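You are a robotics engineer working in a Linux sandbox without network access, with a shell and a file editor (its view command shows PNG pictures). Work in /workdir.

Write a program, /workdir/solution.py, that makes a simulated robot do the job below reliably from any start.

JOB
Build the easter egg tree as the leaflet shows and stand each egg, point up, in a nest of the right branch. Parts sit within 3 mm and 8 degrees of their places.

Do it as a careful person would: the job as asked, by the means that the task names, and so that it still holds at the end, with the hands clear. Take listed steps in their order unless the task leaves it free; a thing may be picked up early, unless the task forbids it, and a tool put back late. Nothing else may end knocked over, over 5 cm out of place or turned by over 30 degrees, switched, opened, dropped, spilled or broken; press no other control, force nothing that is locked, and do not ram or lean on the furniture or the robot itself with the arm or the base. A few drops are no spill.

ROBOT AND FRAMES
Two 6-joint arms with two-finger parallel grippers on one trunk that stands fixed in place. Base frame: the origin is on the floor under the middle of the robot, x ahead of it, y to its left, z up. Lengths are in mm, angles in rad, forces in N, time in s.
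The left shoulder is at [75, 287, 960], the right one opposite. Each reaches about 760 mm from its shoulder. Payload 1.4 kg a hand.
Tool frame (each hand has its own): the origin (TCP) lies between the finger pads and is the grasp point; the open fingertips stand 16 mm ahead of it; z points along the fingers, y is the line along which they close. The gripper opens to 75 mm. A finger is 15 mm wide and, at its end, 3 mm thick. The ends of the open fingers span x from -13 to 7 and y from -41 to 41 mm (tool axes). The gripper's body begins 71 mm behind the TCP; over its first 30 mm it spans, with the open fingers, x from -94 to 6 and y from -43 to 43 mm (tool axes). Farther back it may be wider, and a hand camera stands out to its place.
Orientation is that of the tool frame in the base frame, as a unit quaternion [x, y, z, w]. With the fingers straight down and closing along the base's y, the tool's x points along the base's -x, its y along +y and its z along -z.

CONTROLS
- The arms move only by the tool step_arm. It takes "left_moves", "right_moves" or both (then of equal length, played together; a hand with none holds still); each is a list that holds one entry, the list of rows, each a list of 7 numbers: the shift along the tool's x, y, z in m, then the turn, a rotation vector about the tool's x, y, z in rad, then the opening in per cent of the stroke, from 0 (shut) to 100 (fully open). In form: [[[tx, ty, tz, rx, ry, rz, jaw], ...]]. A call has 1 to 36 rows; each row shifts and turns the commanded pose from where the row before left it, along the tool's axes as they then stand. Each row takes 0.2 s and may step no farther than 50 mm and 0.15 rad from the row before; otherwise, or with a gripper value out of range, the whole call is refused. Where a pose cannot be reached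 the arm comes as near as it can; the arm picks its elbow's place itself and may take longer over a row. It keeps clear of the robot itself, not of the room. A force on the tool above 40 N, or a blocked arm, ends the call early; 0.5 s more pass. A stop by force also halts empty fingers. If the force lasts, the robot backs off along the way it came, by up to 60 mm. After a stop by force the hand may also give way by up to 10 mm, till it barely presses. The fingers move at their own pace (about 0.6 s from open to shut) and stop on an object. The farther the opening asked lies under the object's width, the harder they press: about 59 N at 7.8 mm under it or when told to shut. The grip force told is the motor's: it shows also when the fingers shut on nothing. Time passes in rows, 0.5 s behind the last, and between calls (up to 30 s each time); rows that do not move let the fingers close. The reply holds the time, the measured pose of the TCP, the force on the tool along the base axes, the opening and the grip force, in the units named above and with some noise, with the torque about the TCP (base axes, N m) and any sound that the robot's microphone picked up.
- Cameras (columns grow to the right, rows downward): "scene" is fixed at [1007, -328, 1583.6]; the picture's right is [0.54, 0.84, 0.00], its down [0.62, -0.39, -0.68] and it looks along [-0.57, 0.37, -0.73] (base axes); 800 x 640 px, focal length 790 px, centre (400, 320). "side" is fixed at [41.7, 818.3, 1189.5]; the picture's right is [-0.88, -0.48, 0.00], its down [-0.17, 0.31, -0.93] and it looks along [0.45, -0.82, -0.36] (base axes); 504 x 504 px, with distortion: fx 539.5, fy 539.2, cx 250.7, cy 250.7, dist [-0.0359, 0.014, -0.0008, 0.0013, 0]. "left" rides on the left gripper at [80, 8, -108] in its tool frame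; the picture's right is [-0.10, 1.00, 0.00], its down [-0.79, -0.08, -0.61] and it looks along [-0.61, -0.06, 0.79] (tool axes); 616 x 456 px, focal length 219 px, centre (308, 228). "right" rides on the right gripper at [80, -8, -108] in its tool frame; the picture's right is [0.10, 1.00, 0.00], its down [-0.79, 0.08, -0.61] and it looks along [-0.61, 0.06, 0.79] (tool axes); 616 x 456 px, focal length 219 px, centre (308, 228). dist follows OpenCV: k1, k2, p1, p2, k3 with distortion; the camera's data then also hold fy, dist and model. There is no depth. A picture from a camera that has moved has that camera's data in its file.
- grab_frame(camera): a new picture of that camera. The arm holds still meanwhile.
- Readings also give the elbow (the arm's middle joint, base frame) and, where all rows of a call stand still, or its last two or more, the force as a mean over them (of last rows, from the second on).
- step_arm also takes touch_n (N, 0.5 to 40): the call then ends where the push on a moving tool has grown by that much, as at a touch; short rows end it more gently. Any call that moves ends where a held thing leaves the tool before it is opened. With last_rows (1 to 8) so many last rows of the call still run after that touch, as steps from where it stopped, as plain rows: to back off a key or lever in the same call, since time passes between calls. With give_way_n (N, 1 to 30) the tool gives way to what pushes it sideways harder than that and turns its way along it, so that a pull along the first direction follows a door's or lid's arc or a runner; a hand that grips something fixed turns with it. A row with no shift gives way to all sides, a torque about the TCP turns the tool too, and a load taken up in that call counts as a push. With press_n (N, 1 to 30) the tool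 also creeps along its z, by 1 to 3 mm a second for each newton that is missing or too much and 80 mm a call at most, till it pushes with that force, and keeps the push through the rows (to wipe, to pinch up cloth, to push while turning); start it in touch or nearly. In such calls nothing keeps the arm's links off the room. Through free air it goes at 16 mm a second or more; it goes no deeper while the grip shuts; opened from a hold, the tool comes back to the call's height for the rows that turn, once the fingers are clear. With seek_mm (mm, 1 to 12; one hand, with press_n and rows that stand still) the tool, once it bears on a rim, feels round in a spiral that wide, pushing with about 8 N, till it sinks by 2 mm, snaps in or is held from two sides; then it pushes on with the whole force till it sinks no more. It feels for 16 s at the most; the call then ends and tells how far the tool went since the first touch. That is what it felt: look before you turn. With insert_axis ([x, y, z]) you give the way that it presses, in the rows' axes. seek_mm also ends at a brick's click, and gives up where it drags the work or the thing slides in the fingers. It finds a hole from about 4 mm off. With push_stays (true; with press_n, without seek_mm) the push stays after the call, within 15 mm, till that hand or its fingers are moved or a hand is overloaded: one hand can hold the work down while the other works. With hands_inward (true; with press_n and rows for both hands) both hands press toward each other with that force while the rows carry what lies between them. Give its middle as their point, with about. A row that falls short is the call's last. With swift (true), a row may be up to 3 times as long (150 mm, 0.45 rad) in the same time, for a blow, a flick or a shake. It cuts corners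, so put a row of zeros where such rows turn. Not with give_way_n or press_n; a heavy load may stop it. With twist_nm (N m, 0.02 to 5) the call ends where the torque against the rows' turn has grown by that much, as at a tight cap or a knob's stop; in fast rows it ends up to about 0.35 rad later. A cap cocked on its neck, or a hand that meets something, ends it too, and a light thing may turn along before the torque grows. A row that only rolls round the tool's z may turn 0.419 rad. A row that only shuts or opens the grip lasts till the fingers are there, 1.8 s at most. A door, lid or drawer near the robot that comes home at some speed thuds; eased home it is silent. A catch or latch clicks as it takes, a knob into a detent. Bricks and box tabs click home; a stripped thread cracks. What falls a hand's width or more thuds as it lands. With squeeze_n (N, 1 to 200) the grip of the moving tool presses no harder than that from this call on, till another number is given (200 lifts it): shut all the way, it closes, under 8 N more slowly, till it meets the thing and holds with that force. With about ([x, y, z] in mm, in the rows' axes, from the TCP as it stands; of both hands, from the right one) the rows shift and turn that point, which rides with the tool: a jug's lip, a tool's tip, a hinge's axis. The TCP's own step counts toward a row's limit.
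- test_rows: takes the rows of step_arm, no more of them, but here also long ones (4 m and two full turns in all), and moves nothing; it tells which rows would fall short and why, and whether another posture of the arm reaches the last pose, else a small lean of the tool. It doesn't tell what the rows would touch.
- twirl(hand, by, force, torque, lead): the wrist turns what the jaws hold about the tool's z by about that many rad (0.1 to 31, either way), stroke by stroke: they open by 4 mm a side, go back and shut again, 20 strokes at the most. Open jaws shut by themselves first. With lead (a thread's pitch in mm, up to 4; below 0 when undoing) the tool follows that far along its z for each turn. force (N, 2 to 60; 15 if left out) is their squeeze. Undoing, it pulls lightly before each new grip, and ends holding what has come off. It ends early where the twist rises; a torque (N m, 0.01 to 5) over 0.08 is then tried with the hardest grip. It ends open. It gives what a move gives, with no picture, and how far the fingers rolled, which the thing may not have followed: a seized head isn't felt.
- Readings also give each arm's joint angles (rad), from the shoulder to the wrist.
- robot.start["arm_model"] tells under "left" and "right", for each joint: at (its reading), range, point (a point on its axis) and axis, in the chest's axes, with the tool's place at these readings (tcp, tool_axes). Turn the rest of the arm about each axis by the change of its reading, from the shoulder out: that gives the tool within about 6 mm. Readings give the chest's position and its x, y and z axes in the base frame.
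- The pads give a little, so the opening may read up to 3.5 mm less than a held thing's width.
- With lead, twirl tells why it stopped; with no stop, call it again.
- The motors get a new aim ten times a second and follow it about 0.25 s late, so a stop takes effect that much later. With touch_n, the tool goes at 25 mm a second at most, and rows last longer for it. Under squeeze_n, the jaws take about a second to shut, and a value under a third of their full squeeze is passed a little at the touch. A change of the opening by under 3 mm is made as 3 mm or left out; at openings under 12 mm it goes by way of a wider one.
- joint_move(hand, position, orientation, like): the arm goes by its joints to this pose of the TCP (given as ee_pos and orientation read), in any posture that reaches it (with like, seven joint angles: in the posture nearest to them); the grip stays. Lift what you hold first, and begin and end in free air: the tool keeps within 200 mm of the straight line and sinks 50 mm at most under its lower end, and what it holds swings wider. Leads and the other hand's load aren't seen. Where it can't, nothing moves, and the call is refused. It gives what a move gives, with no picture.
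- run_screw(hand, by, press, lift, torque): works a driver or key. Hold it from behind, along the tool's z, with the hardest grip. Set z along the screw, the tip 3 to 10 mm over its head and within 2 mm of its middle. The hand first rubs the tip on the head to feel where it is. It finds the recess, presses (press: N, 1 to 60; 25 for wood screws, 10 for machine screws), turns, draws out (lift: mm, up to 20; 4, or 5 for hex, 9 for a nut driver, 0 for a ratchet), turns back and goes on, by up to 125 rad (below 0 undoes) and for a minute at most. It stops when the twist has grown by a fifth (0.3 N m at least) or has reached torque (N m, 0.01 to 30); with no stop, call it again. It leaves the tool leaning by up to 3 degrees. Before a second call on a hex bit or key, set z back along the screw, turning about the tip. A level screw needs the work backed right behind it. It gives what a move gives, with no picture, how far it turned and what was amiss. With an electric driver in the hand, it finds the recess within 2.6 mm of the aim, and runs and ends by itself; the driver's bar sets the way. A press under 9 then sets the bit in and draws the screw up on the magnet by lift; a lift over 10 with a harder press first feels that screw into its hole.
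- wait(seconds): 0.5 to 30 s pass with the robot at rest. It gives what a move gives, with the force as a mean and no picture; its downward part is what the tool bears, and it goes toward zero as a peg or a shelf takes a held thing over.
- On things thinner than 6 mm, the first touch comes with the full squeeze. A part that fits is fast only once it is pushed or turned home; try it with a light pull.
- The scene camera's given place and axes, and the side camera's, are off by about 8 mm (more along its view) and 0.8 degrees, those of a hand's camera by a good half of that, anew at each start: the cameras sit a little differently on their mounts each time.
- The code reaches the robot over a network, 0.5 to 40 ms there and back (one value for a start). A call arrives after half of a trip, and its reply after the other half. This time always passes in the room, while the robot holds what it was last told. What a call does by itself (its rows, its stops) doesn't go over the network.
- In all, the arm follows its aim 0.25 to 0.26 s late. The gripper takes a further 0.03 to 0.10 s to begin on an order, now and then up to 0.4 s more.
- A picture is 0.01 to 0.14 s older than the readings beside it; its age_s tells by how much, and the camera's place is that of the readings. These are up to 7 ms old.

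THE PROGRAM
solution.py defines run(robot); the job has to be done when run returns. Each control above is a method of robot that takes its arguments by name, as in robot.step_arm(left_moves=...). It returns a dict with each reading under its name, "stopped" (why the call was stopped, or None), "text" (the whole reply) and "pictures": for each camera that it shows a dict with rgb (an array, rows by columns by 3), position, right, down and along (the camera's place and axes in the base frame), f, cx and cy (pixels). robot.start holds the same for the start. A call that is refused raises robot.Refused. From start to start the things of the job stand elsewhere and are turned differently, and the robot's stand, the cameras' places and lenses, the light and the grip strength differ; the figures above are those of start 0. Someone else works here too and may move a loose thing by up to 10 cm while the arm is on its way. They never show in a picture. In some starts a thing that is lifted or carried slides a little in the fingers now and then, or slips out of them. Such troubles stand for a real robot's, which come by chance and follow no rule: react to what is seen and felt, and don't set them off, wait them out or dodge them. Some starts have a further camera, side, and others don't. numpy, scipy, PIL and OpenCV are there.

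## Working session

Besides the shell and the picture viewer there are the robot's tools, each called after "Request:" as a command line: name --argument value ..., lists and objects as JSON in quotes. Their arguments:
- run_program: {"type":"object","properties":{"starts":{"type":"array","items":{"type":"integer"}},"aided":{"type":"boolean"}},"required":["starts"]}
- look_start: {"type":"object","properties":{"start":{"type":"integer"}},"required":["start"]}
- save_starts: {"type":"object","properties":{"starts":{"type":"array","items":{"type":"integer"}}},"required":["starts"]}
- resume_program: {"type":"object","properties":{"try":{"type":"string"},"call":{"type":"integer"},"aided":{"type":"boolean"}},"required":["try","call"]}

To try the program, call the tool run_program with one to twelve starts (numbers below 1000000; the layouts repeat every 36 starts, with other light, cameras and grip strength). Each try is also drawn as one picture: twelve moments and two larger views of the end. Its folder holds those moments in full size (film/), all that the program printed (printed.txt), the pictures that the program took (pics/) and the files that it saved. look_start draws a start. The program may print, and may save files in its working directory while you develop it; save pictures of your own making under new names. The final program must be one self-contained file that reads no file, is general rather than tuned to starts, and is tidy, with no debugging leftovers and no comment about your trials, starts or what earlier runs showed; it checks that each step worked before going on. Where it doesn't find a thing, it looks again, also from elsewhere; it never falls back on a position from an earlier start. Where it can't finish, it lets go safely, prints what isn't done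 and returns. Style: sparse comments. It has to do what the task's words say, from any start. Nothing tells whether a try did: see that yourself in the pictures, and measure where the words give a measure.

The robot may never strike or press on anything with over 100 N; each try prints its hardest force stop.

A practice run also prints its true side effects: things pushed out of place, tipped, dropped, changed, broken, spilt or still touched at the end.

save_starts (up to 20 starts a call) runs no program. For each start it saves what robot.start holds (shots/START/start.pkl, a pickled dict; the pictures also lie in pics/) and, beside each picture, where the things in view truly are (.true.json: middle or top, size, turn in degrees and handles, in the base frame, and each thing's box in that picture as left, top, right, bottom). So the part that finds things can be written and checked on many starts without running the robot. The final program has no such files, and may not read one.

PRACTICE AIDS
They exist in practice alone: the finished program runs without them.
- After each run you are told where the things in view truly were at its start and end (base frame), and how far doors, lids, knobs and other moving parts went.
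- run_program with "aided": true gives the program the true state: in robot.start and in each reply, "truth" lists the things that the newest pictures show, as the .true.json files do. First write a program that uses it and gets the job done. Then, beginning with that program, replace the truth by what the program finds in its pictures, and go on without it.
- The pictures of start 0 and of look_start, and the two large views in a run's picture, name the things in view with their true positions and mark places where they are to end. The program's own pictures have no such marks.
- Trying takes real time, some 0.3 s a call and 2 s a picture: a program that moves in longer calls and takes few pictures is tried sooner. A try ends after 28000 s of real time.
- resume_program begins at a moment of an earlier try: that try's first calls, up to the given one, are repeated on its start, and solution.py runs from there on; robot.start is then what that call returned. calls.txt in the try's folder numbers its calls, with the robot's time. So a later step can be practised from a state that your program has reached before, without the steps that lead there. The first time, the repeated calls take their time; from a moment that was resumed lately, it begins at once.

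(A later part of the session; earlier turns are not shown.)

```bash
cd /workdir; cp -r src src_v11; ls runs/020_start309; grep -E 'PUT|FORGET|>>|REPLY|plan|INSPECT|SQUARED|RELIEVE|SHED|STUDY|DRAW|HANDFIT' runs/020_start309/log.txt | cut -c1-220 | head -90
```

```text
calls.txt
film
film.png
log.txt
pics
printed.txt
snaps.pkl
solution.py
truth.pkl
[4 6s]   HANDFIT [0. 0. 0.]
[4 6s]   HANDFIT [ 0.  -0.  -0.1]
[6 40s] FORGET middle branch [439.7 381.6 752. ] lean 0.1 hd 89.9
[10 55s] plan 1.0s trunk piece [339.1 -29.9 752. ] lean 0.0 hd -0.6 cost 1.2 left to peg [439.2 156.9 777.9] tilt 0 rough 0
[44 109s] PUT trunk piece on peg [-0.6 -0.5  0.3] lean 0.2 hd -1.4 holds True | tree leans []
[44 109s] plan 0.3s long branch [519.5 381.5 752.1] lean 0.1 hd 89.9 cost 0.4 left to trunk piece [439.2 155.9 811.8] tilt -10 rough 0
[77 161s] PUT long branch on trunk piece [-0.6 -0.2  0.1] lean 0.2 hd 0.2 holds True | tree leans [0.2]
[77 161s] plan 1.4s trunk piece [339.4 -92.1 752. ] lean 0.1 hd -0.8 cost 1.3 left to trunk piece [439.7 156.5 823.8] tilt 0 rough 0
[119 226s] PUT trunk piece on trunk piece [-0.2  0.   0.3] lean 0.7 hd -1.7 holds True | tree leans [0.1 0.2]
[119 226s] plan 0.3s middle branch [421.5 356.5 752. ] lean 0.1 hd 88.8 cost 0.4 left to trunk piece [439.5 156.6 857.8] tilt -10 rough 0
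[150 278s] PUT middle branch on trunk piece [-0.1 -0.  -0.2] lean 0.8 hd 0.3 holds True | tree leans [0.2 0.2 0.3]
[150 278s] plan 0.7s trunk piece [ 295.3 -235.1  753.4] lean 89.2 hd -85.2 cost 2.7 right to trunk piece [439.8 156.6 869.9] tilt -62 rough 0
[188 341s]   HANDFIT [ 0. -0. -0.]
[188 341s] PUT trunk piece on trunk piece [-0.4 -0.4 -0.1] lean 1.5 hd 87.5 holds True | tree leans [0.1 0.1 0.1 0.1]
[188 341s] plan 0.3s short branch [359.7 381.4 752. ] lean 0.1 hd 89.9 cost 0.5 left to trunk piece [439.3 156.9 903.9] tilt -20 rough 0
[223 404s] PUT short branch on trunk piece [ 0.2  0.1 -0.2] lean 0.2 hd 179.9 holds True | tree leans [0.1 0.1 0.2 0.2 0.3]
[223 404s] FORGET bird [ 339.5 -163.   752. ] lean 0.1 hd -1.0
[225 409s] plan 0.2s bird [ 339.  -162.3  752. ] lean 0.0 hd -0.6 cost 3.3 left to trunk piece [439.2 156.4 915.9] tilt -20 rough 0
[264 470s] PUT bird on trunk piece [-0.1  0.2  0. ] lean 0.9 hd -0.2 holds True | tree leans [0.1 0.2 0.2 0.2 0.2 0.1]
[264 470s] plan 0.6s red egg [439.2 -18.7 752. ] lean 0.0 hd -2.4 cost 4.2 left to long branch [441.9 266.4 817.5] tilt 0 rough 0
[292 542s] PUT red egg on long branch [ 1.1 -0.3  0.8] lean 0.3 hd 85.5 holds True | tree leans [0.7 0.5 0.4 0.4 0.6 0.3 0.8]
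[292 542s] plan 0.7s red egg [519.1 -18.3 752. ] lean 0.0 hd -1.7 cost 4.6 right to long branch [437.2  46.7 818.4] tilt -30 rough 0
[296 555s]   HANDFIT [ 0.  0. -0.]
[313 582s] RELIEVE left
[319 585s] PUT red egg on long branch [0.9 0.3 0.5] lean 1.7 hd -0.5 holds True | tree leans [0.8 0.4 0.4 0.2 0.4 0.4 1.2 0.5]
[319 585s] plan 3.2s blue egg [439.4 -93.1 752. ] lean 0.0 hd -3.6 cost 3.5 left to middle branch [524.4 154.9 863.2] tilt 25 rough 0
[355 680s] PUT blue egg on middle branch [-0.1  0.1  0.7] lean 0.7 hd -112.0 holds True | tree leans [0.2 0.4 0.7 1.6 0.5 0.4 0.5 0.5 0.4]
[355 680s] plan 0.8s blue egg [519.2 -94.1 751.9] lean 0.1 hd -2.0 cost 2.2 right to middle branch [354.8 152.5 863. ] tilt -40 rough 0
[382 734s] RELIEVE left
[388 737s] PUT blue egg on middle branch [-1.2 -0.4 -0.2] lean 0.3 hd -0.0 holds True | tree leans [0.1 1.7 0.8 1.6 0.6 0.5 0.8 1.8 1.8 1.6]
[388 737s] plan 0.6s yellow egg [ 439.8 -168.5  752.1] lean 0.0 hd -1.0 cost 1.8 left to short branch [435.5 213.  908.5] tilt -40 rough 0
[454 873s] >> the yellow egg does not go down into the nest
[506 960s] >> the yellow egg does not go down into the nest
[526 1005s] PUT yellow egg on board [-1.3 -2.6  0. ] lean 0.1 hd 0.0 holds True | tree leans [0.  0.1 0.1 0.1 0.1 0.1 0.1 0.7 0.1 0.2 0.1]
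[526 1005s] plan 1.0s yellow egg [439.4 -21.2 752. ] lean 0.1 hd 0.1 cost 1.3 left to short branch [446.6 213.3 908.8] tilt -10 rough 0
[592 1130s] >> the yellow egg does not go down into the nest
[644 1218s] >> the yellow egg does not go down into the nest
[673 1279s] PUT yellow egg on board [0.4 0.1 0. ] lean 0.0 hd 0.0 holds True | tree leans [0.1 0.2 0.2 0.2 0.2 0.2 0.2 0.8 0.3 0.7 0.1]
[673 1279s] plan 1.2s yellow egg [442.5 -18.  752. ] lean 0.0 hd 0.1 cost 1.5 left to short branch [447.6 212.7 909.4] tilt 10 rough 0
[739 1418s] >> the yellow egg does not go down into the nest
[791 1517s] >> the yellow egg does not go down into the nest
[816 1576s] PUT yellow egg on board [-0.6  0.1  0. ] lean 0.0 hd -0.1 holds True | tree leans [0.1 0.2 0.2 0.2 0.2 0.2 0.2 0.9 0.3 0.9 0.2]
[816 1576s] plan 0.9s yellow egg [442.2 -16.9 752. ] lean 0.0 hd -0.1 cost 1.5 left to short branch [449.  213.5 909.5] tilt 0 rough 0
[882 1707s] >> the yellow egg does not go down into the nest
[934 1800s] >> the yellow egg does not go down into the nest
[964 1865s] PUT yellow egg on board [ 0.2 -1.4 -0. ] lean 0.1 hd 0.5 holds True | tree leans [0.2 0.3 0.3 0.3 0.3 0.3 0.3 1.  0.5 0.8 0.4]
[964 1865s] plan 1.2s yellow egg [441.7 -15.8 752. ] lean 0.1 hd 0.5 cost 1.5 left to short branch [449.9 215.1 909.5] tilt 10 rough 0
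[1030 2001s] >> the yellow egg does not go down into the nest
[1082 2090s] >> the yellow egg does not go down into the nest
```

View /workdir/runs/020_start309/film.png

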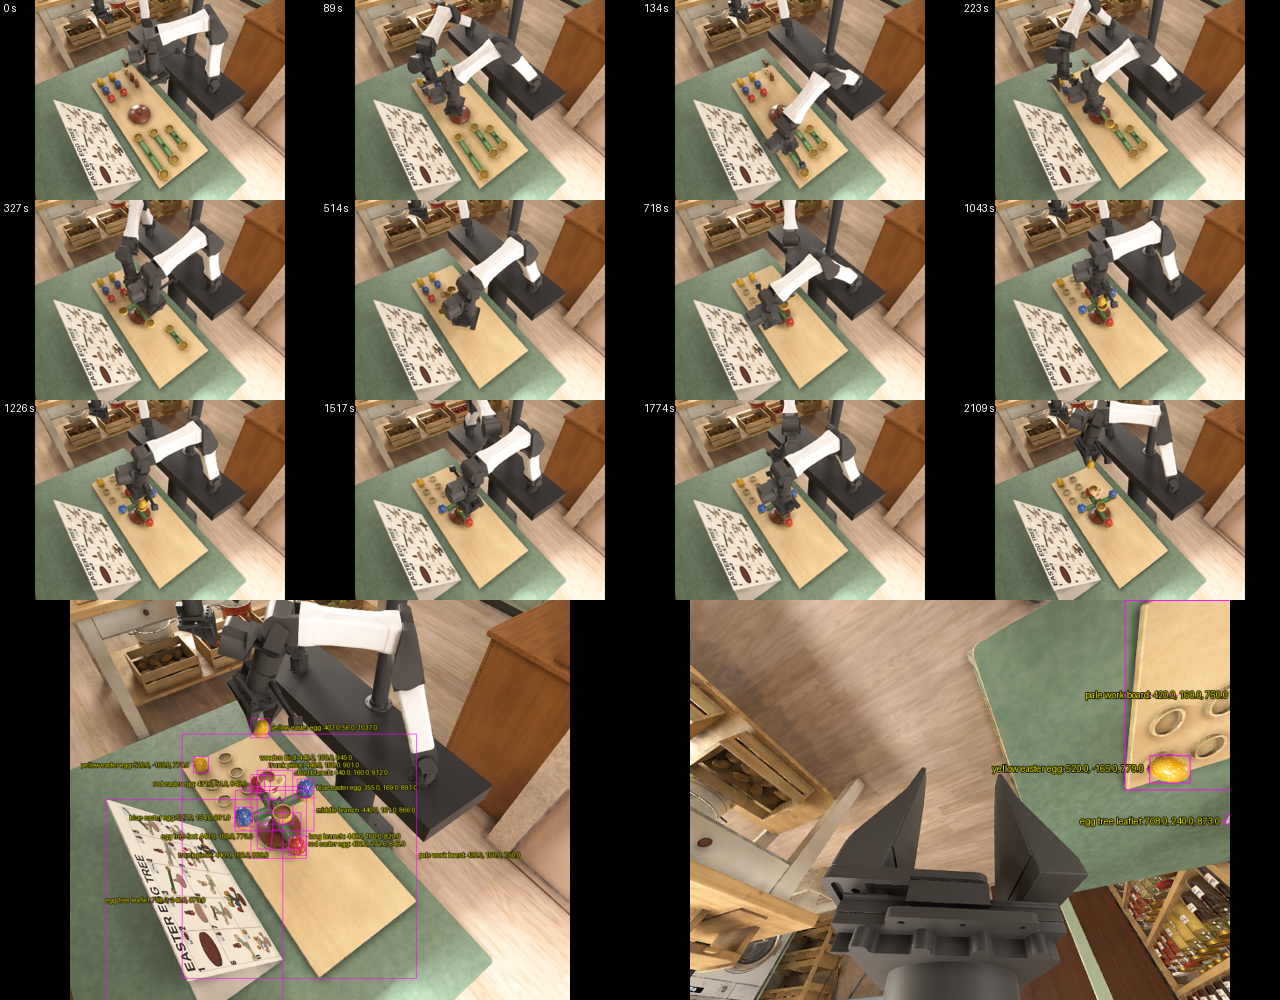

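```bash
cd /workdir; awk -F'[][ ]' '$2>=405 && $2<=456' runs/020_start309/log.txt | cut -c1-230
```

```text
[405 790s] watch 0.8s right True eye-target [-112.9 -213.8   75.5]
[407 790s] look#120 l 1.3mm 0.6deg m0.75 r 0.7mm 0.2deg m0.72 held [-0.  -0.1 -0.5] [-0.2  0.1 -1.1] ye:118/88 1.1s
[407 790s]   paint yellow egg z 12.9 share 0.91 slant 0 lean 2
[407 790s] search 0.0s missing [] 
[408 795s]   line l err [-1.2  7.2 -4.2] F [ 0.7  0.1 -2.6]
[410 795s] look#121 l 1.4mm 0.4deg m0.69 r 0.2mm 0.0deg m0.76 held [-0.   0.1 -0. ] [ 0.2  0.  -0.3] ye:90/94 1.1s
[410 795s]   paint yellow egg z 9.8 share 0.96 slant 1 lean 2
[411 800s]   hit l err [-1.7  3.  -5.6]
[412 802s]   hit l err [-1.3  4.2 -4.4]
[413 804s]   hit l err [-0.8  3.3 -3.4]
[414 806s]   hit l err [ 0.6  4.5 -0.1]
[415 808s]   hit l err [ 2.7  5.  -0. ]
[416 810s]   hit l err [ 1.5  5.  -0.3]
[418 810s] look#122 l 0.4mm 0.2deg m0.74 r 0.3mm 0.1deg m0.78 held [-0.  -0.1  0. ] [ 0.   0.  -0.3] ye:65/83 0.9s
[418 810s]   paint yellow egg z 10.9 share 0.85 slant 0 lean 1
[419 814s]   hit l err [2.1 5.4 1.7]
[420 816s]   hit l err [2.1 5.4 0.7]
[421 818s]   hit l err [ 3.2  4.9 -0.1]
[423 818s] look#123 l 0.1mm 0.1deg m0.71 r 0.1mm 0.0deg m0.76 held [-0. -0. -0.] [-0.   0.1 -0.2] ye:62/90 1.2s
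[423 818s]   paint yellow egg z 10.8 share 0.90 slant 1 lean 0
[424 823s]   hit l err [ 4.1  5.9 -0.7]
[425 825s]   hit l err [3.5 6.6 2.2]
[426 827s]   hit l err [3.1 6.6 1.1]
[428 827s] look#124 l 0.3mm 0.0deg m0.75 r 0.2mm 0.0deg m0.74 held [-0.1 -0.1  0. ] [ 0.   0.2 -0.2] ye:70/93 1.0s
[428 827s]   paint yellow egg z 11.1 share 0.93 slant 0 lean 1
[429 832s]   hit l err [3.8 6.7 1.4]
[430 834s]   hit l err [ 3.1  6.2 -0.4]
[431 836s]   hit l err [2.  5.8 1.9]
[433 836s] look#125 l 0.3mm 0.1deg m0.76 r 0.3mm 0.1deg m0.77 held [-0.   0.  -0.2] [-0.1  0.1 -0.1] ye:70/90 1.1s
[433 836s]   paint yellow egg z 10.5 share 0.92 slant 0 lean 1
[434 841s]   hit l err [1.6 6.  2.3]
[435 843s]   hit l err [1.6 5.8 0.6]
[436 845s]   hit l err [ 1.   5.2 -0.4]
[438 845s] look#126 l 0.1mm 0.0deg m0.76 r 0.2mm 0.0deg m0.74 held [ 0.  -0.1  0. ] [-0.   0.  -0.1] ye:60/93 0.8s
[438 845s]   paint yellow egg z 10.2 share 0.92 slant 1 lean 0
[439 849s]   hit l err [2.2 3.9 0.3]
[440 850s]   hit l err [1.5 5.4 1.1]
[441 852s]   hit l err [1.7 4.3 1.2]
[443 852s] look#127 l 0.4mm 0.1deg m0.80 r 0.1mm 0.1deg m0.72 held [ 0.1 -0.1 -0. ] [ 0.3  0.2 -0.1] ye:76/91 0.8s
[443 852s]   paint yellow egg z 10.8 share 0.86 slant 1 lean 1
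[444 857s]   hit l err [3.1 4.4 0.7]
[445 859s]   hit l err [ 2.8  5.7 -0.1]
[446 861s]   hit l err [3.1 5.8 0.3]
[448 861s] look#128 l 0.4mm 0.1deg m0.74 r 0.1mm 0.0deg m0.71 held [-0.  -0.1 -0. ] [ 0.1  0.1 -0. ] ye:62/94 0.9s
[448 861s]   paint yellow egg z 10.7 share 0.94 slant 0 lean 1
[449 866s]   hit l err [1.5 5.4 0.1]
[450 868s]   hit l err [4.  5.  0.3]
[451 870s]   hit l err [0.7 4.9 0.6]
[453 870s] look#129 l 0.1mm 0.0deg m0.76 r 0.1mm 0.0deg m0.74 held [-0. -0. -0.] [-0.1  0.  -0. ] ye:62/94 0.8s
[453 870s]   paint yellow egg z 10.2 share 0.95 slant 1 lean 1
[454 873s]   line l err [ 0.9  6.7 11.3] F [-2.5 -0.8 -0.3]
[454 873s] >> the yellow egg does not go down into the nest
[455 873s] look#130 l 0.9mm 0.3deg m0.69 held [-0.1 -0.1  0.2] [0.1 0.1 0.2] ye:82/95 0.5s
[455 873s]   paint yellow egg z 11.2 share 0.91 slant 1 lean 4
[456 876s] travel 0.1s left err [0.2 3.9 0. ]
```

```bash
cd /workdir; grep -n -E 'PUT|FORGET|>>|REPLY|plan|INSPECT|SQUARED|RELIEVE|SHED|STUDY|DRAW' runs/020_start313/log.txt | cut -c1-200 | head -20; echo; grep -n -E 'PUT|FORGET|>>|REPLY|plan|INSPECT|SQUARED|RELIEVE|SHED|STUDY|DRAW' runs/020_start323/log.txt | cut -c1-200 | tail -n +15 | head -40
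```

```text
36:[22 70s] plan 0.8s trunk piece [407.8   0.1 752. ] lean 0.0 hd 29.0 cost 1.5 left to peg [542.2  62.9 777.9] tilt -20 rough 0
101:[72 136s] PUT trunk piece on peg [-0.2 -0.6 -0. ] lean 0.3 hd 90.8 holds True | tree leans []
102:[72 136s] plan 0.4s long branch [621.4 288.4 752.1] lean 0.1 hd 90.3 cost 9.5 left to trunk piece [542.   62.6 811.9] tilt -35 rough 1
158:[114 210s] >> the long branch has turned in the fingers
172:[120 223s] >> the long branch has turned in the fingers
197:[133 245s] PUT long branch on board [ 1.5 -6.7 -1.2] lean 0.0 hd 0.0 holds False | tree leans [0.1]
198:[133 245s] plan 0.2s long branch [500.8  65.1 795.3] lean 20.1 hd 60.1 cost 5.9 left to trunk piece [543.8  63.3 811.9] tilt 20 rough 0
202:[137 265s] FORGET middle branch [541.2 288.3 752.1] lean 0.1 hd 90.4
204:[137 265s] >> the long branch is turned otherwise than it seemed
210:[141 279s] FORGET long branch [492.6  76.1 793.9] lean 39.5 hd 44.6
218:[145 294s] >> the long branch is not to be found
284:[187 417s] >> the long branch is not to be found
344:[225 516s] >> the long branch is not to be found
395:[258 608s] FORGET middle branch [594.8 313.2 752. ] lean 0.1 hd 87.4
417:[271 648s] >> the long branch is not to be found
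483:[313 753s] >> the long branch is not to be found
549:[355 869s] >> the long branch is not to be found
618:[399 986s] >> the long branch is not to be found
681:[439 1091s] >> the long branch is not to be found
747:[482 1195s] >> the long branch is not to be found

391:[297 530s] plan 0.8s bird [ 291.7 -311.2  752. ] lean 0.0 hd -1.1 cost 6.1 right to board [ 296.3 -212.7  752. ] tilt 0 rough 0
411:[312 555s] PUT bird on board [ 1.4 -1.8 -0. ] lean 0.0 hd -0.1 holds True | tree leans [0.1 0.1 0.1 0.1 0.1 0.1]
412:[312 555s] plan 0.1s bird [ 298.  -210.8  752. ] lean 0.0 hd 90.4 cost 1.5 right to trunk piece [389.3   8.9 915.8] tilt -30 rough 0
444:[341 603s] PUT bird on trunk piece [-0.7  0.3  0. ] lean 1.1 hd 0.6 holds True | tree leans [0.1 0.1 0.1 0.1 0.1 0.2]
445:[341 603s] plan 4.7s red egg [ 390.8 -166.6  752. ] lean 0.0 hd -7.7 cost 7.1 right to board [ 295.7 -157.9  752. ] tilt -20 rough 0
473:[358 638s] PUT red egg on board [-2.4  1.4 -0. ] lean 0.0 hd -0.7 holds True | tree leans [0.1 0.2 0.2 0.2 0.2 0.2 0.2]
474:[358 638s] plan 0.5s red egg [ 293.  -156.5  752. ] lean 0.0 hd -0.2 cost 3.6 left to long branch [388.5 118.8 817.3] tilt -40 rough 0
511:[387 706s] PUT red egg on long branch [-0.3 -0.5  0.8] lean 0.3 hd 70.4 holds True | tree leans [0.6 0.5 0.9 0.8 1.  1.9 1.7]
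512:[387 706s] plan 1.1s red egg [ 470.3 -166.1  752. ] lean 0.1 hd -2.0 cost 1.1 right to long branch [ 390.7 -100.5  818.6] tilt 10 rough 0
533:[401 739s] REPLY step_arm stopped in row 6 (right hand): the held thing left the tool; the commanded pose is now the measured one []
534:[403 740s] >> the right arm stopped: stopped in row 6 (right hand): the held thing left the tool; the commanded pose is now the measured one
535:[403 740s] FORGET red egg [ 388.8 -104.4  852.7] lean 0.2 hd 18.8
594:[440 840s] >> the red egg is not to be found
650:[476 938s] >> the red egg is not to be found
706:[511 1043s] >> the red egg is not to be found
762:[546 1141s] >> the red egg is not to be found
763:[546 1141s] RELIEVE left
826:[588 1240s] >> the red egg is not to be found
886:[627 1337s] >> the red egg is not to be found
948:[666 1433s] >> the red egg is not to be found
1008:[705 1530s] >> the red egg is not to be found
1068:[744 1627s] >> the red egg is not to be found
1092:[760 1676s] STUDY red egg [576.4 -44.2 767. ] lean 104.0 hd -70.6
1093:[760 1676s] plan 44.7s red egg [576.4 -44.2 767. ] lean 104.0 hd -70.6 cost inf
1094:[760 1676s] FORGET red egg [576.4 -44.2 767. ] lean 104.0 hd -70.6
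1095:[760 1676s] >> no hold takes the red egg to its place
1155:[798 1794s] >> the red egg is not to be found
1215:[837 1890s] >> the red egg is not to be found
1277:[876 1986s] >> the red egg is not to be found
1337:[914 2082s] >> the red egg is not to be found
```

```bash
cd /workdir; cat src/d_arm.py
```

```text
# ---------------------------------------------------------------- arms

class Mishap(Exception):
    """A step did not go as it should."""


UPPER, FORE, WRIST, BEND, TCP = 264.0, 252.24, 74.0, 0.24017, np.array([44.0, 0.0, 166.3])
LOWEST = np.array([-2.3, -1.45, 0.44, -1.47, -1.47, -1.97])
HIGHEST = np.array([2.3, 1.97, 2.95, 1.47, 1.47, 1.97])
PLAY = np.array([3.0, 1.0, 0.7, 0.8, 2.0, 1.3]) / 1000
LAG = np.array([(-7, -28, -22, -19, -13, -13), (6, 22, 16, 16, 11, 12)]) / 1000
# How far off the joints' zeros, their sag, the pose of the arm's foot and that of the camera's mount may be.
DOUBT = np.diag(np.r_[0.018, 0.025, 0.025, 0.055, 0.05, 0.055, [0.014] * 6, np.repeat([11, 0.012, 3.5, 0.008], 3)] ** 2)
STROKE, SPARE = 75.0, 0.055


def links(q):
    """The middles of the shoulder, the elbow and both wrist joints, from the arm's foot."""
    pitch = np.cumsum(q[1:4]) - (0, BEND, 0)
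    out = 20 + np.r_[0, np.cumsum((UPPER, FORE, WRIST) * np.sin(pitch))]
    return np.c_[out * np.cos(q[0]), out * np.sin(q[0]), np.r_[0, np.cumsum((UPPER, FORE, WRIST) * np.cos(pitch))]]


def forward(q):
    R = turn(2, q[0]) @ turn(1, q[1] + q[2] + q[3]) @ turn(0, q[4]) @ turn(2, q[5])
    return pose(links(q)[3] + R @ TCP, R)


def inverse(T):
    wrist = T[:3, 3] - T[:3, :3] @ TCP
    swing = np.arctan2(wrist[1], wrist[0])
    M = turn(2, swing).T @ T[:3, :3]
    pitch = np.arctan2(M[0, 2], M[2, 2]) % (2 * np.pi)
    out, up = np.hypot(wrist[0], wrist[1]) - 20 - WRIST * np.sin(pitch), wrist[2] - WRIST * np.cos(pitch)
    bend = np.arccos(np.clip((out ** 2 + up ** 2 - UPPER ** 2 - FORE ** 2) / (2 * UPPER * FORE), -1, 1))
    lift = np.arctan2(out, up) - np.arctan2(FORE * np.sin(bend), UPPER + FORE * np.cos(bend))
    return np.array([swing, lift, bend + BEND, pitch - lift - bend - BEND,
                     -np.arcsin(np.clip(M[1, 2], -1, 1)), np.arctan2(M[1, 0], M[1, 1])])


def load(q):
    """Roughly, the weight's lever on each joint."""
    levers = 0.62 * np.sin(np.cumsum(q[1:4]))
    return np.r_[0, np.cumsum(levers[::-1])[::-1], 0.4 * np.sin(q[4]) * np.cos(q[1:4].sum()), 0]


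def slopes(f, x):
    """How the pose f(x) moves, in its own axes, with each element of x."""
    back = inv(f(x))
    return np.array([twist(back @ f(x + d)) for d in 1e-5 * np.eye(len(x))]).T / 1e-5


@cache
def hand_balls(opening):
    """Balls (x, y, z, radius) that fill out the hand, in the tool's axes."""
    z = np.array([15.5, 9, 1, -8, -18, -28, -38, -49, -60])
    backs, thicks = np.interp(-z, (-16, 11, 37, 60), (-7, -26, -47, -92)), np.interp(-z, (-16, 11, 37, 60), (3, 7, 17, 24))
    balls = [(x, side * (opening / 2 + y), c, np.interp(-c, (0, 60), (0, 4)))
             for c, back, thick in zip(z, backs, thicks) for x in np.linspace(back, 6.5, int((6.5 - back) / 11) + 2)
             for side in (-1, 1) for y in (0, thick)]
    balls += [(x, y, -79, 10) for x in np.linspace(-86, -2, 7) for y in np.linspace(-35, 35, 6)]
    balls += [(-44, 0, c, 32) for c in (-105, -125, -145, -170)] + [(-82, 0, -98, 17)]
    return np.array(balls + [(x, 0, -120, 13) for x in range(-5, 75, 15)] + [(86, y, -116, 17) for y in (-7, 7)])


class Arm:
    """One arm: its readings, a running estimate of how they differ from the truth, and its moves."""

    def __init__(self, robot, name):
        self.robot, self.name, self.sign = robot, name, 1 if name == 'right' else -1
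        self.foot = pose((60, -300 * self.sign, 960))
        self.read(robot.start)
        self.command, self.adrift, self.jaw, self.side, self.held, self.mate = self.told, False, STROKE, np.zeros(6), None, None
        picture = robot.start['pictures'].get(name) or robot.grab_frame(camera=name)['pictures'][name]
        self.mount = inv(self.told) @ camera(picture)
        self.lag, self.bias, self.doubt = LAG.copy(), np.zeros(24), DOUBT.copy()
        self.eye, self.tone, self.forearm = Body(np.eye(4)), None, Thing('forearm', np.eye(4), np.ones(6))
        self.hand = Thing('hand', inv(self.mount), (4, 4, 4, 0.3, 0.3, 0.3), self.eye)
        self.predict()
        self.home = self.joints(pose((340, -250 * self.sign, 970), downward(0, 5 * DEG)))
        self.park = self.joints(pose((280, -460 * self.sign, 970), downward(-0.5 * self.sign, 0)))

    def read(self, reply):
        self.reply, self.opening = reply, reply[self.name + '_grip_width']
        j = reply[self.name + '_joint angles']
        self.told = pose(reply[self.name + '_ee_pos'], Rotation.from_quat(reply[self.name + '_orientation']).as_matrix())
        # The joint angles are told more coarsely than the tool's pose.
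        q, scale = np.array([j[0], j[1], j[3], j[4], j[5] - np.pi / 2, j[6]]), np.repeat([10, 1400], 3)
        q[[0, 4, 5]] *= self.sign
        J, off = slopes(forward, q) * scale[:, None], twist(inv(self.foot @ forward(q)) @ self.told) * scale
        self.q = q + np.linalg.solve(J.T @ J + np.eye(6) * 1e6, J.T @ off)

    def snap(self):
        self.predict()
        return View(self.robot.grab_frame(camera=self.name)['pictures'][self.name], self.eye)

    def eye_at(self, q, side, bias):
        true = q + bias[:6] + bias[6:12] * load(q) - PLAY * side
        return self.foot @ screw(bias[12:18]) @ forward(true) @ self.mount @ screw(bias[18:])

    def predict(self):
        self.eye.local = self.expected = self.eye_at(self.q, self.side, self.bias)
        self.H = slopes(lambda bias: self.eye_at(self.q, self.side, bias), self.bias)
        self.eye.cov = self.spread = self.H @ self.doubt @ self.H.T + np.diag(np.repeat([0.1, 3e-4], 3) ** 2)
        self.before = self.foot @ screw(self.bias[12:18])
        self.after = self.mount @ screw(self.bias[18:]) @ self.hand.local
        self.hand.solids = hand_shape(self.opening)
        self.forearm.local = self.foot @ pose(links(self.q)[1], turn(2, self.q[0]) @ turn(1, self.q[1] + self.q[2] - BEND))

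    def allow(self):
        """Raise the doubt until it covers the camera's pose as first fitted; further fits keep to what was expected."""
        seen = self.eye.local
        off = twist(inv(self.expected) @ seen)
        for share in 0.002 * 2.0 ** np.arange(10):
            if off @ np.linalg.solve(self.spread, off) < 30:
                break
            self.doubt = self.doubt + share * DOUBT
            self.predict()
        self.eye.local, self.eye.rest, self.eye.cov = seen, self.expected, self.spread

    def learn(self):
        """Take the camera's pose as fitted to a picture into the estimate."""
        seen, cov = self.eye.local, self.eye.cov
        gain = self.doubt @ self.H.T @ np.linalg.inv(self.spread)
        for _ in range(2):
            self.bias = self.bias + gain @ twist(inv(self.eye_at(self.q, self.side, self.bias)) @ seen)
        self.doubt = self.doubt - gain @ (self.spread - cov) @ gain.T
        self.predict()

    def tool(self, q, side=0):
        return self.before @ forward(q + self.bias[:6] + self.bias[6:12] * load(q) - PLAY * side) @ self.after

    def unsure(self, q):
        """By how many mm the tool may lie beside where it is expected at q."""
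        J = slopes(lambda bias: self.eye_at(q, 0, bias) @ self.hand.local, self.bias)[:3]
        return np.sqrt(np.trace(J @ self.doubt @ J.T))

    def joints(self, T, side=0, spare=0):
        """The readings at which the tool is truly at T, or None if they lie over `spare` beyond the ranges in use."""
        q = inverse(inv(self.before) @ T @ inv(self.after)) - self.bias[:6] + PLAY * side
        q = q - self.bias[6:12] * load(q)
        return q if (q > LOWEST - spare).all() and (q < HIGHEST + spare).all() and q[2] + self.bias[2] > 0.3 else None

    def balls(self, q, hand):
        """Balls that fill out the arm at q, with the given ones in its hand."""
        joints = apply(self.foot, links(q))
        motor = joints[3] - turn(2, q[0]) @ turn(1, q[1:4].sum()) @ (62, 0, 0)
        limbs = np.concatenate([np.linspace(a, b, n) for a, b, n in zip(joints, joints[1:], (5, 7, 2))] + [[motor]])[2:]
        return np.r_[np.c_[apply(self.tool(q), hand[:, :3]), hand[:, 3]], np.c_[limbs, np.full(len(limbs), 42)]]

    def aim(self, q):
        return self.foot @ forward(np.clip(q, LOWEST - SPARE, HIGHEST + SPARE))

    def send(self, aims, rest, **options):
        """Command the joint angles one after the other, then hold still for `rest` rows."""
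        rows, jaw = [], float(np.clip(self.jaw / STROKE * 100, 0, 100))
        for goal in map(self.aim, aims):
            whole = twist(inv(self.command) @ goal)
            for left in range(int(max(np.linalg.norm(whole[:3]) / 48, np.linalg.norm(whole[3:]) / 0.145)) + 1, 0, -1):
                d = twist(inv(self.command) @ goal) / left
                self.command = self.command @ screw(d)
                rows.append([*map(float, d[:3] / 1000), *map(float, d[3:]), jaw])
        rows += [[0, 0, 0, 0, 0, 0, jaw]] * rest
        start = self.q
        for i in range(0, len(rows), 36):
            reply = self.robot.step_arm(**{self.name + '_moves': [rows[i:i + 36]]}, **options)
            trouble = reply['stopped'] or next((key for key in reply if 'out of reach' in key), None)
            self.read(reply)
            self.mate.read(reply)
            if reply['stopped']:
                self.mate.command = self.mate.told
            if trouble:
                self.restart()
                break
            if self.held and self.opening < 8:
                trouble = f'the {self.held.kind} is lost'
                break
        self.doubt[:6, :6] += np.eye(6) * (0.004 ** 2 * np.linalg.norm(self.q - start) + 0.0003 ** 2)
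        self.predict()
        if trouble:
            raise Mishap(f'the {self.name} arm stopped: {trouble}')

    def restart(self):
        """After a stop, make the commanded pose a known one again."""
        self.command, self.adrift = self.aim(inverse(inv(self.foot) @ shifted(self.told, UP * 3))), False
        try:
            self.robot.joint_move(hand=self.name, position=self.command[:3, 3].tolist(), like=list(self.reply[self.name + '_joint angles']),
                                  orientation=Rotation.from_matrix(self.command[:3, :3]).as_quat().tolist())
        except self.robot.Refused:
            self.command, self.adrift = self.told, True
        self.read(self.robot.wait(seconds=0.5))
        self.predict()

    def friction(self, q):
        """By how much each joint trails its command at q, going down and going up its range."""
        return self.lag * (1 + 0.6 * (abs(load(q)) - (0, 1, 0.68, 0.2, 0.1, 0)))

    def follow(self, route, pace=42, free=True):
        """Go through the joint angles of the route, at `pace` mm a row, commanding ahead by the joints' friction.

        The commands end in the middle of the friction, where no joint creeps on. A free move shows the friction.
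        """
        aims, q, run = [], self.q, np.zeros(6)
        for goal in route:
            d = twist(inv(forward(q)) @ forward(goal))
            count = int(max(np.linalg.norm(d[:3]) / pace, np.linalg.norm(d[3:]) / 0.12, abs(goal - q).max() / 0.15)) + 1
            step = (goal - q) / count
            for _ in range(count):
                q, run = q + step, np.where(step * run > 0, run + step, step)
                self.side = np.clip(self.side + step / 0.003, -1, 1)
                aims.append(q + ([1 - self.side, 1 + self.side] * self.friction(q)).mean(0))
        self.send(aims + [aims[-1], aims[-1], q + self.friction(q).mean(0)], 0)
        for i in np.flatnonzero(free & (abs(run) > 0.009)):
            self.lag[int(run[i] > 0), i] += 0.4 * np.clip(q[i] - self.q[i], -0.01, 0.01)
        self.lag = LAG * np.clip(self.lag / LAG, [[0.15], [-0.5]], (3, 1.8, 1.8, 1.8, 2.6, 2.2))

    def line(self, T, pace=14):
        """Take the tool straight to T."""
        start = self.hand.T
        d = twist(inv(start) @ T)
        count = int(np.linalg.norm(d[:3]) / 25) + 1
        route = [self.joints(start @ screw(d * (k + 1) / count), 0, SPARE) for k in range(count)]
        if route[-1] is None:
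            raise Mishap(f'the {self.name} arm cannot reach')
        self.follow([q for q in route if q is not None], pace, free=False)

    def rise(self, height):
        """Lift the tool as far toward this height as the arm reaches, leaning it a little if that helps."""
        start = self.hand.T
        goals = [shifted(start, UP * up) @ pose(R=turn(1, tilt * DEG)) for up in np.linspace(height, 0, 5) for tilt in (0, -3, 3, -6, 6)]
        self.line(next((T for T in goals if self.joints(T, 0, SPARE / 2) is not None), start))

    def run_up(self, away):
        """A small step in all joints, enough to free each from its friction, that moves the tool about by `away`."""
        J = self.hand.T[:3, :3] @ slopes(self.tool, self.q)[:3]
        least, plain = np.array([9, 20, 16, 16, 15, 15]) / 1000, np.linalg.pinv(J) @ away
        steps = [signs * np.maximum(least, signs * plain) for signs in map(np.array, product((-1, 1), repeat=6))]
        return min((step for step in steps if step[1] < 0), key=lambda step: np.linalg.norm(J @ step - away))

    def hit(self, T, away):
        """Back off and come to T, so that every joint ends moving and lands alike each time."""
        back = self.run_up(away)
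        q = self.joints(T, -np.sign(back), SPARE)
        if q is None:
            raise Mishap(f'the {self.name} arm cannot reach')
        self.follow([q + back, q + back, q + back / 2, q], 40)

    def dip(self, angle):
        """Lower the arm by the shoulder alone; friction holds the other joints where they are."""
        easy, shoulder = self.q + self.friction(self.q).mean(0), np.eye(6)[1]
        lead, self.side[1] = np.ptp(self.friction(self.q)[:, 1]) / 2, 1
        self.send([easy + shoulder * (lead + angle * k / 3) for k in (1, 2, 3, 3, 3)] + [easy + shoulder * angle], 0)

    def shut(self, force):
        self.jaw = 0
        self.send([], 3, squeeze_n=force)

    def open(self, opening):
        """Stop leaning on what is held, then let go."""
        self.send([self.q + self.friction(self.q).mean(0)], 0)
        self.jaw = opening
        self.send([], 1)
```

```bash
cd /workdir; cat src/e_plan.py; cat dev/v2.py
```

```text
# ---------------------------------------------------------------- planning

CEILING, LEVERS = 1040, np.array([450, 450, 330, 220, 160, 90])
FINGER = np.array([(6.5, 16), (-7, 16), (-26, -11)])


def downward(swing, tilt):
    """The fingers pointing down, then tilted about their closing line (below 0: the camera goes low) and swung round."""
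    return turn(2, swing) @ np.diag([-1.0, 1, -1]) @ turn(1, tilt)


def apart(a, b):
    return cdist(a[:, :3], b[:, :3]) - a[:, 3:] - b[:, 3]


class Room:
    """What is in the way: the solids of some things, and some balls."""

    def __init__(self, things, balls=np.zeros((0, 4))):
        placed = [(thing.T, solid) for thing in things for solid in thing.solids]
        self.bounds = np.array([[*apply(T, solid.centre), solid.radius] for T, solid in placed]).reshape(-1, 4)
        self.planes, self.balls = [solid.planes @ inv(T) for T, solid in placed], balls

    def gap(self, balls, least=25.0):
        near = apart(self.bounds, balls) < least
        for i in np.flatnonzero(near.any(1)):
            some, planes = balls[near[i]], self.planes[i]
            least = min(least, ((some[:, :3] @ planes[:, :3].T + planes[:, 3]).max(1) - some[:, 3]).min())
        return apart(self.balls, balls).min(initial=least)


def fixture(points, parent, stuff='grip'):
    thing = Thing('fixture', np.eye(4), np.ones(6))
    thing.parent, thing.solids = parent, [Solid(points, stuff, UNSEEN)]
    return thing


def part_balls(kind, T):
    return np.c_[apply(T, skin(kind)[0][::2]), np.ones(len(skin(kind)[0][::2]))]


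def grasps(kind, T, ways):
    """Ways to hold a part that rests at T, in families that come to the same where it may be set down in `ways` turns.

    A hold gives the tool's pose in the part's axes and the point and width between the pads; a rough one is less sure.
    """
    lying, families = lean(T) > 0.8, {}
    swings, tilts = np.arange(0, 360, 360 / max(ways, 24)), range(-90, 36, 10 if ways < 30 else 5)
    if lying:
        swings = np.arctan2(T[2, 1], T[2, 0]) / DEG + np.array([0, 180, -15, 15, 165, 195])
        tilts = [sign * tilt for sign in (-1, 1) for tilt in (35, 42, 48, 55, 62, 75, 90, 105, 120)]

    def hold(point, clear, width, swings=swings, tilts=tilts, rough=False, axes=np.eye(3)):
        """The point between the pads, the height that the fingertips stay above, the width and how the hand may be turned."""
        return point, clear, width, swings, tilts, rough, axes

    if kind in REACH:
        holds = [hold((0, 0, 7), 2.5, 24.6, (0, 180), range(-60, 31, 5))]
        holds += [hold((x, 0, 9), 2.5, 45.8, (0, 30, 150, 180, 210, 330), (-20, -35, -45, -55), True) for x in (-REACH[kind], REACH[kind])]
    elif kind == 'bird':
        holds = [hold((0, 0, 50.5), 0, 58, (90, 270), rough=True) if lying else hold((0, 0, 37), 27, 14.8, (0, 180))]
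    elif kind == 'trunk piece' and lying:
        along = T[:3, :3].T @ turn(2, np.arctan2(T[1, 2], T[0, 2]))
        holds = [hold((0, 0, 21), 6, 27), hold((0, 0, 31), 0, 62, (90, 270), (15, 0, -20, -40), True, along)]
    else:
        holds = [hold((0, 0, 24), 6, 27) if kind == 'trunk piece' else hold((0, 0, 24.5), 14.5, 42)]
    bottom = apply(T, np.concatenate([solid.points for solid in SHAPES[kind]]))[:, 2].min()
    for point, clear, width, swings, tilts, rough, axes in holds:
        for swing, tilt in product(swings, tilts):
            R, depth = axes @ downward(swing * DEG, tilt * DEG), 3
            for M, spare in ((T[:3, :3] @ R, apply(T, point)[2] - bottom - 2.5), (R, point[2] - clear)):
                if M[2, 2] < -0.45:
                    depth = max(depth, ((-FINGER @ M[2, ::2]).max() + abs(M[2, 1]) * (width / 2 + 12) - spare) / -M[2, 2])
            grasp = SimpleNamespace(T=pose(point - R[:, 2] * min(depth, 14), R), point=point, width=width, rough=rough)
            turns = (swing + 0.01) * ways // 360
            families.setdefault(rounded(upright((0, 0, 0), -turns * 2 * np.pi / ways) @ grasp.T), []).append(grasp)
    return list(families.values())


def rounded(T):
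    return (np.rint(T[:3] * [50, 50, 50, 2] + 0.01) + 0.0).tobytes()


def blocked(room, T, eye):
    """Whether something stands between the eye and the fingers at T."""
    return room.gap(np.c_[np.linspace(eye, T[:3, 3], 9)[1:-2], np.full(6, 4)], 0) < 0


def strain(q):
    """A cost for postures near the ends of the joints' ranges, and for a stretched arm."""
    if q is None:
        return np.inf
    left = np.minimum(q - LOWEST, HIGHEST - q)
    return ((60 * np.maximum(0.2 - left, 0) ** 2 + 250 * np.maximum(-left, 0)).sum()
            + 40 * max(load(q)[1] - 1.45, 0) ** 2 + 120 * max(0.7 - q[2], 0) ** 2 + 4 * max(1.1 - q[2], 0) ** 2)


class Rater:
    """Rates the tool's poses at a place and straight above it, by the arm's posture and the room round the hand."""

    def __init__(self, things, supports, balls):
        self.room, self.floor, self.known = Room([thing for thing in things if thing not in supports], balls), Room(supports), {}

    def __call__(self, arm, T, opening, lift, lenience=0):
        key = arm, opening, lift, rounded(T)
            self.known[key] = self.rate(arm, T, hand_balls(opening), lift, lenience)

    def rate(self, arm, T, hand, lift, lenience):
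        postures, cost = [arm.joints(shifted(T, UP * up), 0, 0.035 + 0.01 * lenience) for up in (0, lift)], 0
        if postures[0] is None or postures[1] is None:
            return np.inf
        for q in (*postures, np.mean(postures, 0)):
            balls = arm.balls(q, hand)
            gap = min(self.room.gap(balls, 14), self.floor.gap(balls[balls[:, 3] > 5], 14))
            sunk = -self.floor.gap(balls, 0)
            if gap < -3.5 - 2.5 * lenience or sunk > 1 + 1.5 * lenience:
                return np.inf
            cost = max(cost, strain(q) + ((14 - gap) / 4) ** 2 + 6 * max(3 - gap, 0) + 15 * sunk + q[4] ** 2 / 2)
        over = arm.joints(shifted(T, UP * (lift + 40)))
        roofed = over is not None and self.room.gap(arm.balls(over, hand), 8) < 8
        return cost + 5 * roofed + 3 * blocked(self.room, T, (T @ arm.mount)[:3, 3]) + (T[2, 0] + 0.2) ** 2 * 2 + max(q[0] * arm.sign, 0)


def route(arm, goal, room, hand, effort):
    """Joint angles, one a row, that take the arm to the goal well clear of the room but for both ends; or None."""
    rng, ends = np.random.default_rng(0), [(balls, room.gap(balls)) for balls in (arm.balls(q, hand) for q in (arm.q, goal))]
    front = np.flatnonzero(hand[:, 3] < 2)

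    def free(q):
        balls = arm.balls(q, hand)
        margin = min([20] + [gap - 1 + 0.15 * max(np.linalg.norm((balls - end)[front], axis=1).max() - 35, 0) for end, gap in ends])
        return balls[0, 2] < CEILING and room.gap(balls, margin) >= margin

    def between(a, b, step):
        return np.linspace(a, b, int(np.linalg.norm(arm.balls(a, hand) - arm.balls(b, hand), axis=1).max() / step) + 2)[1:]

    def grow(tree, aim):
        """Lengthen the tree's nearest path toward the aim as far as it is free."""
        path = min(tree, key=lambda path: np.linalg.norm((path[-1] - aim) * LEVERS))
        way = list(takewhile(free, between(path[-1], aim, 8)))
        if way:
            tree.append(path + way[-1:])
        return way and way[-1]

    trees, aim = ([[arm.q]], [[goal]]), goal
    for turn_no in range(effort):
        near, far = trees[turn_no % 2], trees[1 - turn_no % 2]
        reached = [] if aim is None else grow(near, aim)
        if len(reached) and np.array_equal(grow(far, reached), reached):
            break
        if rng.random() < 0.6:
            step = rng.normal(size=3) * rng.choice([10, 40]) + UP * rng.choice([20, 70])
            aim = arm.joints(shifted(arm.tool(far[rng.integers(len(far))][-1]), step))
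        else:
            aim = np.clip(rng.dirichlet([1, 1, 1]) @ [arm.q, goal, arm.home] + rng.normal(size=6) * 0.3, LOWEST, HIGHEST)
    else:
        return None
    corners = trees[0][-1] + trees[1][-1][::-1]
    marks, q, rows = [q for a, b in zip(corners, corners[1:]) for q in between(a, b, 30)], arm.q, []
    while marks:
        k = next((k for k in range(len(marks) - 1, 0, -1) if all(map(free, between(q, marks[k], 8)[::-1]))), 0)
        spent = 0
        for q in between(q, marks[k], 4):
            spent += 4 / np.clip(1.6 * room.gap(arm.balls(q, hand)), 8, 40)
            if spent >= 0.9:
                rows, spent = rows + [q], 0
        marks, rows = marks[k + 1:], rows + [q]
    return rows


def vantages(arm, target, worth):
    """Postures with the target in the camera's view, the best first: near, and with a line of sight of high worth."""
    found = []
    for bearing, out, up, aside, tilt in product(range(0, 360, 30), (70, 120, 180, 260), (40, 90, 150), (0, -35, 35, -70, 70), (0, -20, -40)):
        T = pose(target + turn(2, bearing * DEG) @ (-out, 0, up), downward((bearing + aside) * DEG, tilt * DEG))
        camera = T @ arm.mount
        x, y, z = apply(inv(camera), target)
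        if abs(x) < 0.95 * z and -0.7 * z < y < 0.45 * z and T[2, 3] < 1030:
            q, ray = arm.joints(T), target - camera[:3, 3]
            if strain(q) < 1:
                found.append(((worth(unit(ray)) if worth else 1) * 200 / max(np.linalg.norm(ray), 190) - 0.06 * np.linalg.norm(q - arm.q), q))
    return [q for _, q in sorted(found, key=lambda pair: -pair[0])]
import pickle,json,sys,time,glob,os
for _f in ('a_geom','b_shapes','c_vision','d_arm','e_plan','f_job'): exec(compile(open(f'/workdir/src/{_f}.py').read(),_f,'exec'))
sys.path.insert(0,'/workdir/dev')
from lg import sheet
np.set_printoptions(precision=2,suppress=True,linewidth=200)
def rundir(r): return glob.glob(f'/workdir/runs/{r}')[0]
def picture(run,call,cam):
    f=sorted((x for x in glob.glob(f'{rundir(run)}/pics/*.png') if '/000_' not in x),key=lambda x:int(os.path.basename(x).split('_')[0]))[call-1][:-4];assert cam in f[-6:],f;p=json.load(open(f+'.json'));p['rgb']=cv2.imread(f+'.png')[...,::-1].copy();return p
class Replay:
    class Refused(Exception): pass
    def __init__(s,run,call): s.run,s.call=run,call
    def grab_frame(s,camera):
        s.call+=1;return {'pictures':{camera:picture(s.run,s.call,camera)}}
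_snaps={}
def snaps(run):
    if run not in _snaps: _snaps[run]=pickle.load(open(rundir(run)+'/snaps.pkl','rb'))
    return _snaps[run]
def restore(run,k,which='after'):
    sn=snaps(run)[k];st=sn[which];job=Job.__new__(Job);B=[]
    for kind,local,cov,par in st['bodies']:
        b=Body(local) if kind=='eye' else Thing(kind,local,np.ones(6));b.local,b.cov=local.copy(),cov.copy();B.append(b)
    for b,x in zip(B,st['bodies']): b.parent=B[x[3]] if x[3] is not None else None
    job.board,job.parts,job.tree,job.rings=B[0],B[1:-4],[B[i] for i in st['tree']],list(st['rings']);job.arms=[];job.furnish();job.views=[];job.leads=[];job.sites={B[i]:Site(B[x[0]],x[1],x[2],x[3],[]) for i,x in st.get("sites",{}).items()}
    for i,x in st.get('sites',{}).items():
        if len(x)>4: job.sites[B[i]].place=x[4];job.sites[B[i]].supports=[B[i].parent]
    job.overseer=Body(st.get('overseer',np.eye(4)));job.seen={}
    for b,c in zip(B,st.get('checked',[])): b.checked=c
    for k_,v in st.get('job',{}).items(): setattr(job,k_,v)
    job.robot=Replay(run,sn['before']['pic'] if 'before' in sn else st['pic']-2)
    for i,d in enumerate(st['arms']):
        a=Arm.__new__(Arm);vars(a).update({k:(v.copy() if hasattr(v,'copy') else v) for k,v in d.items()});a.hand,a.eye=B[-4+i],B[-2+i];a.held=B[d['held']] if d['held'] is not None else None;a.hand.solids=hand_shape(a.opening);a.forearm=Thing('forearm',a.foot@pose(links(a.q)[1],turn(2,a.q[0])@turn(1,a.q[1]+a.q[2]-BEND)),np.ones(6));a.robot=job.robot;job.arms.append(a)
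    job.arms[0].mate,job.arms[1].mate=job.arms[::-1]
    job.steadier=next((a for a in job.arms if a.name==st.get('steadier')),None)
    return job,[a for n in sn['arms'] for a in job.arms if a.name==n]
def overlay(view,things,centre=None,half=60,size=500,draw=True,gamma=1):
    H,W=view.raw.shape[:2]
    if centre is None: s=size/W*1.0;o=np.zeros(2);wh=(size,int(H*s))
    else: s=size/2/half;o=view.project(np.array(centre,float))-half;wh=(size,size)
    a=cv2.warpAffine(view.raw,np.array([[s,0,-o[0]*s],[0,s,-o[1]*s]]),wh,flags=cv2.INTER_CUBIC if s>1 else cv2.INTER_AREA)
    if gamma!=1: a=np.uint8(255*(a/255.)**gamma)
    if draw:
        m=view.outline(things,things)
        for p in (m.u-o)*s: cv2.circle(a,tuple(map(int,np.round(p*8))),10 if s>2 else 5,(255,0,255) if s<=2 else (0,255,255),-1,cv2.LINE_AA,3)
    return a
def views_of(job,arms):
    out=[]
    for a in arms:
        p=job.robot.grab_frame(a.name)['pictures'][a.name];v=View(p,a.eye);v.raw=p['rgb'];out.append(v)
    return out
```

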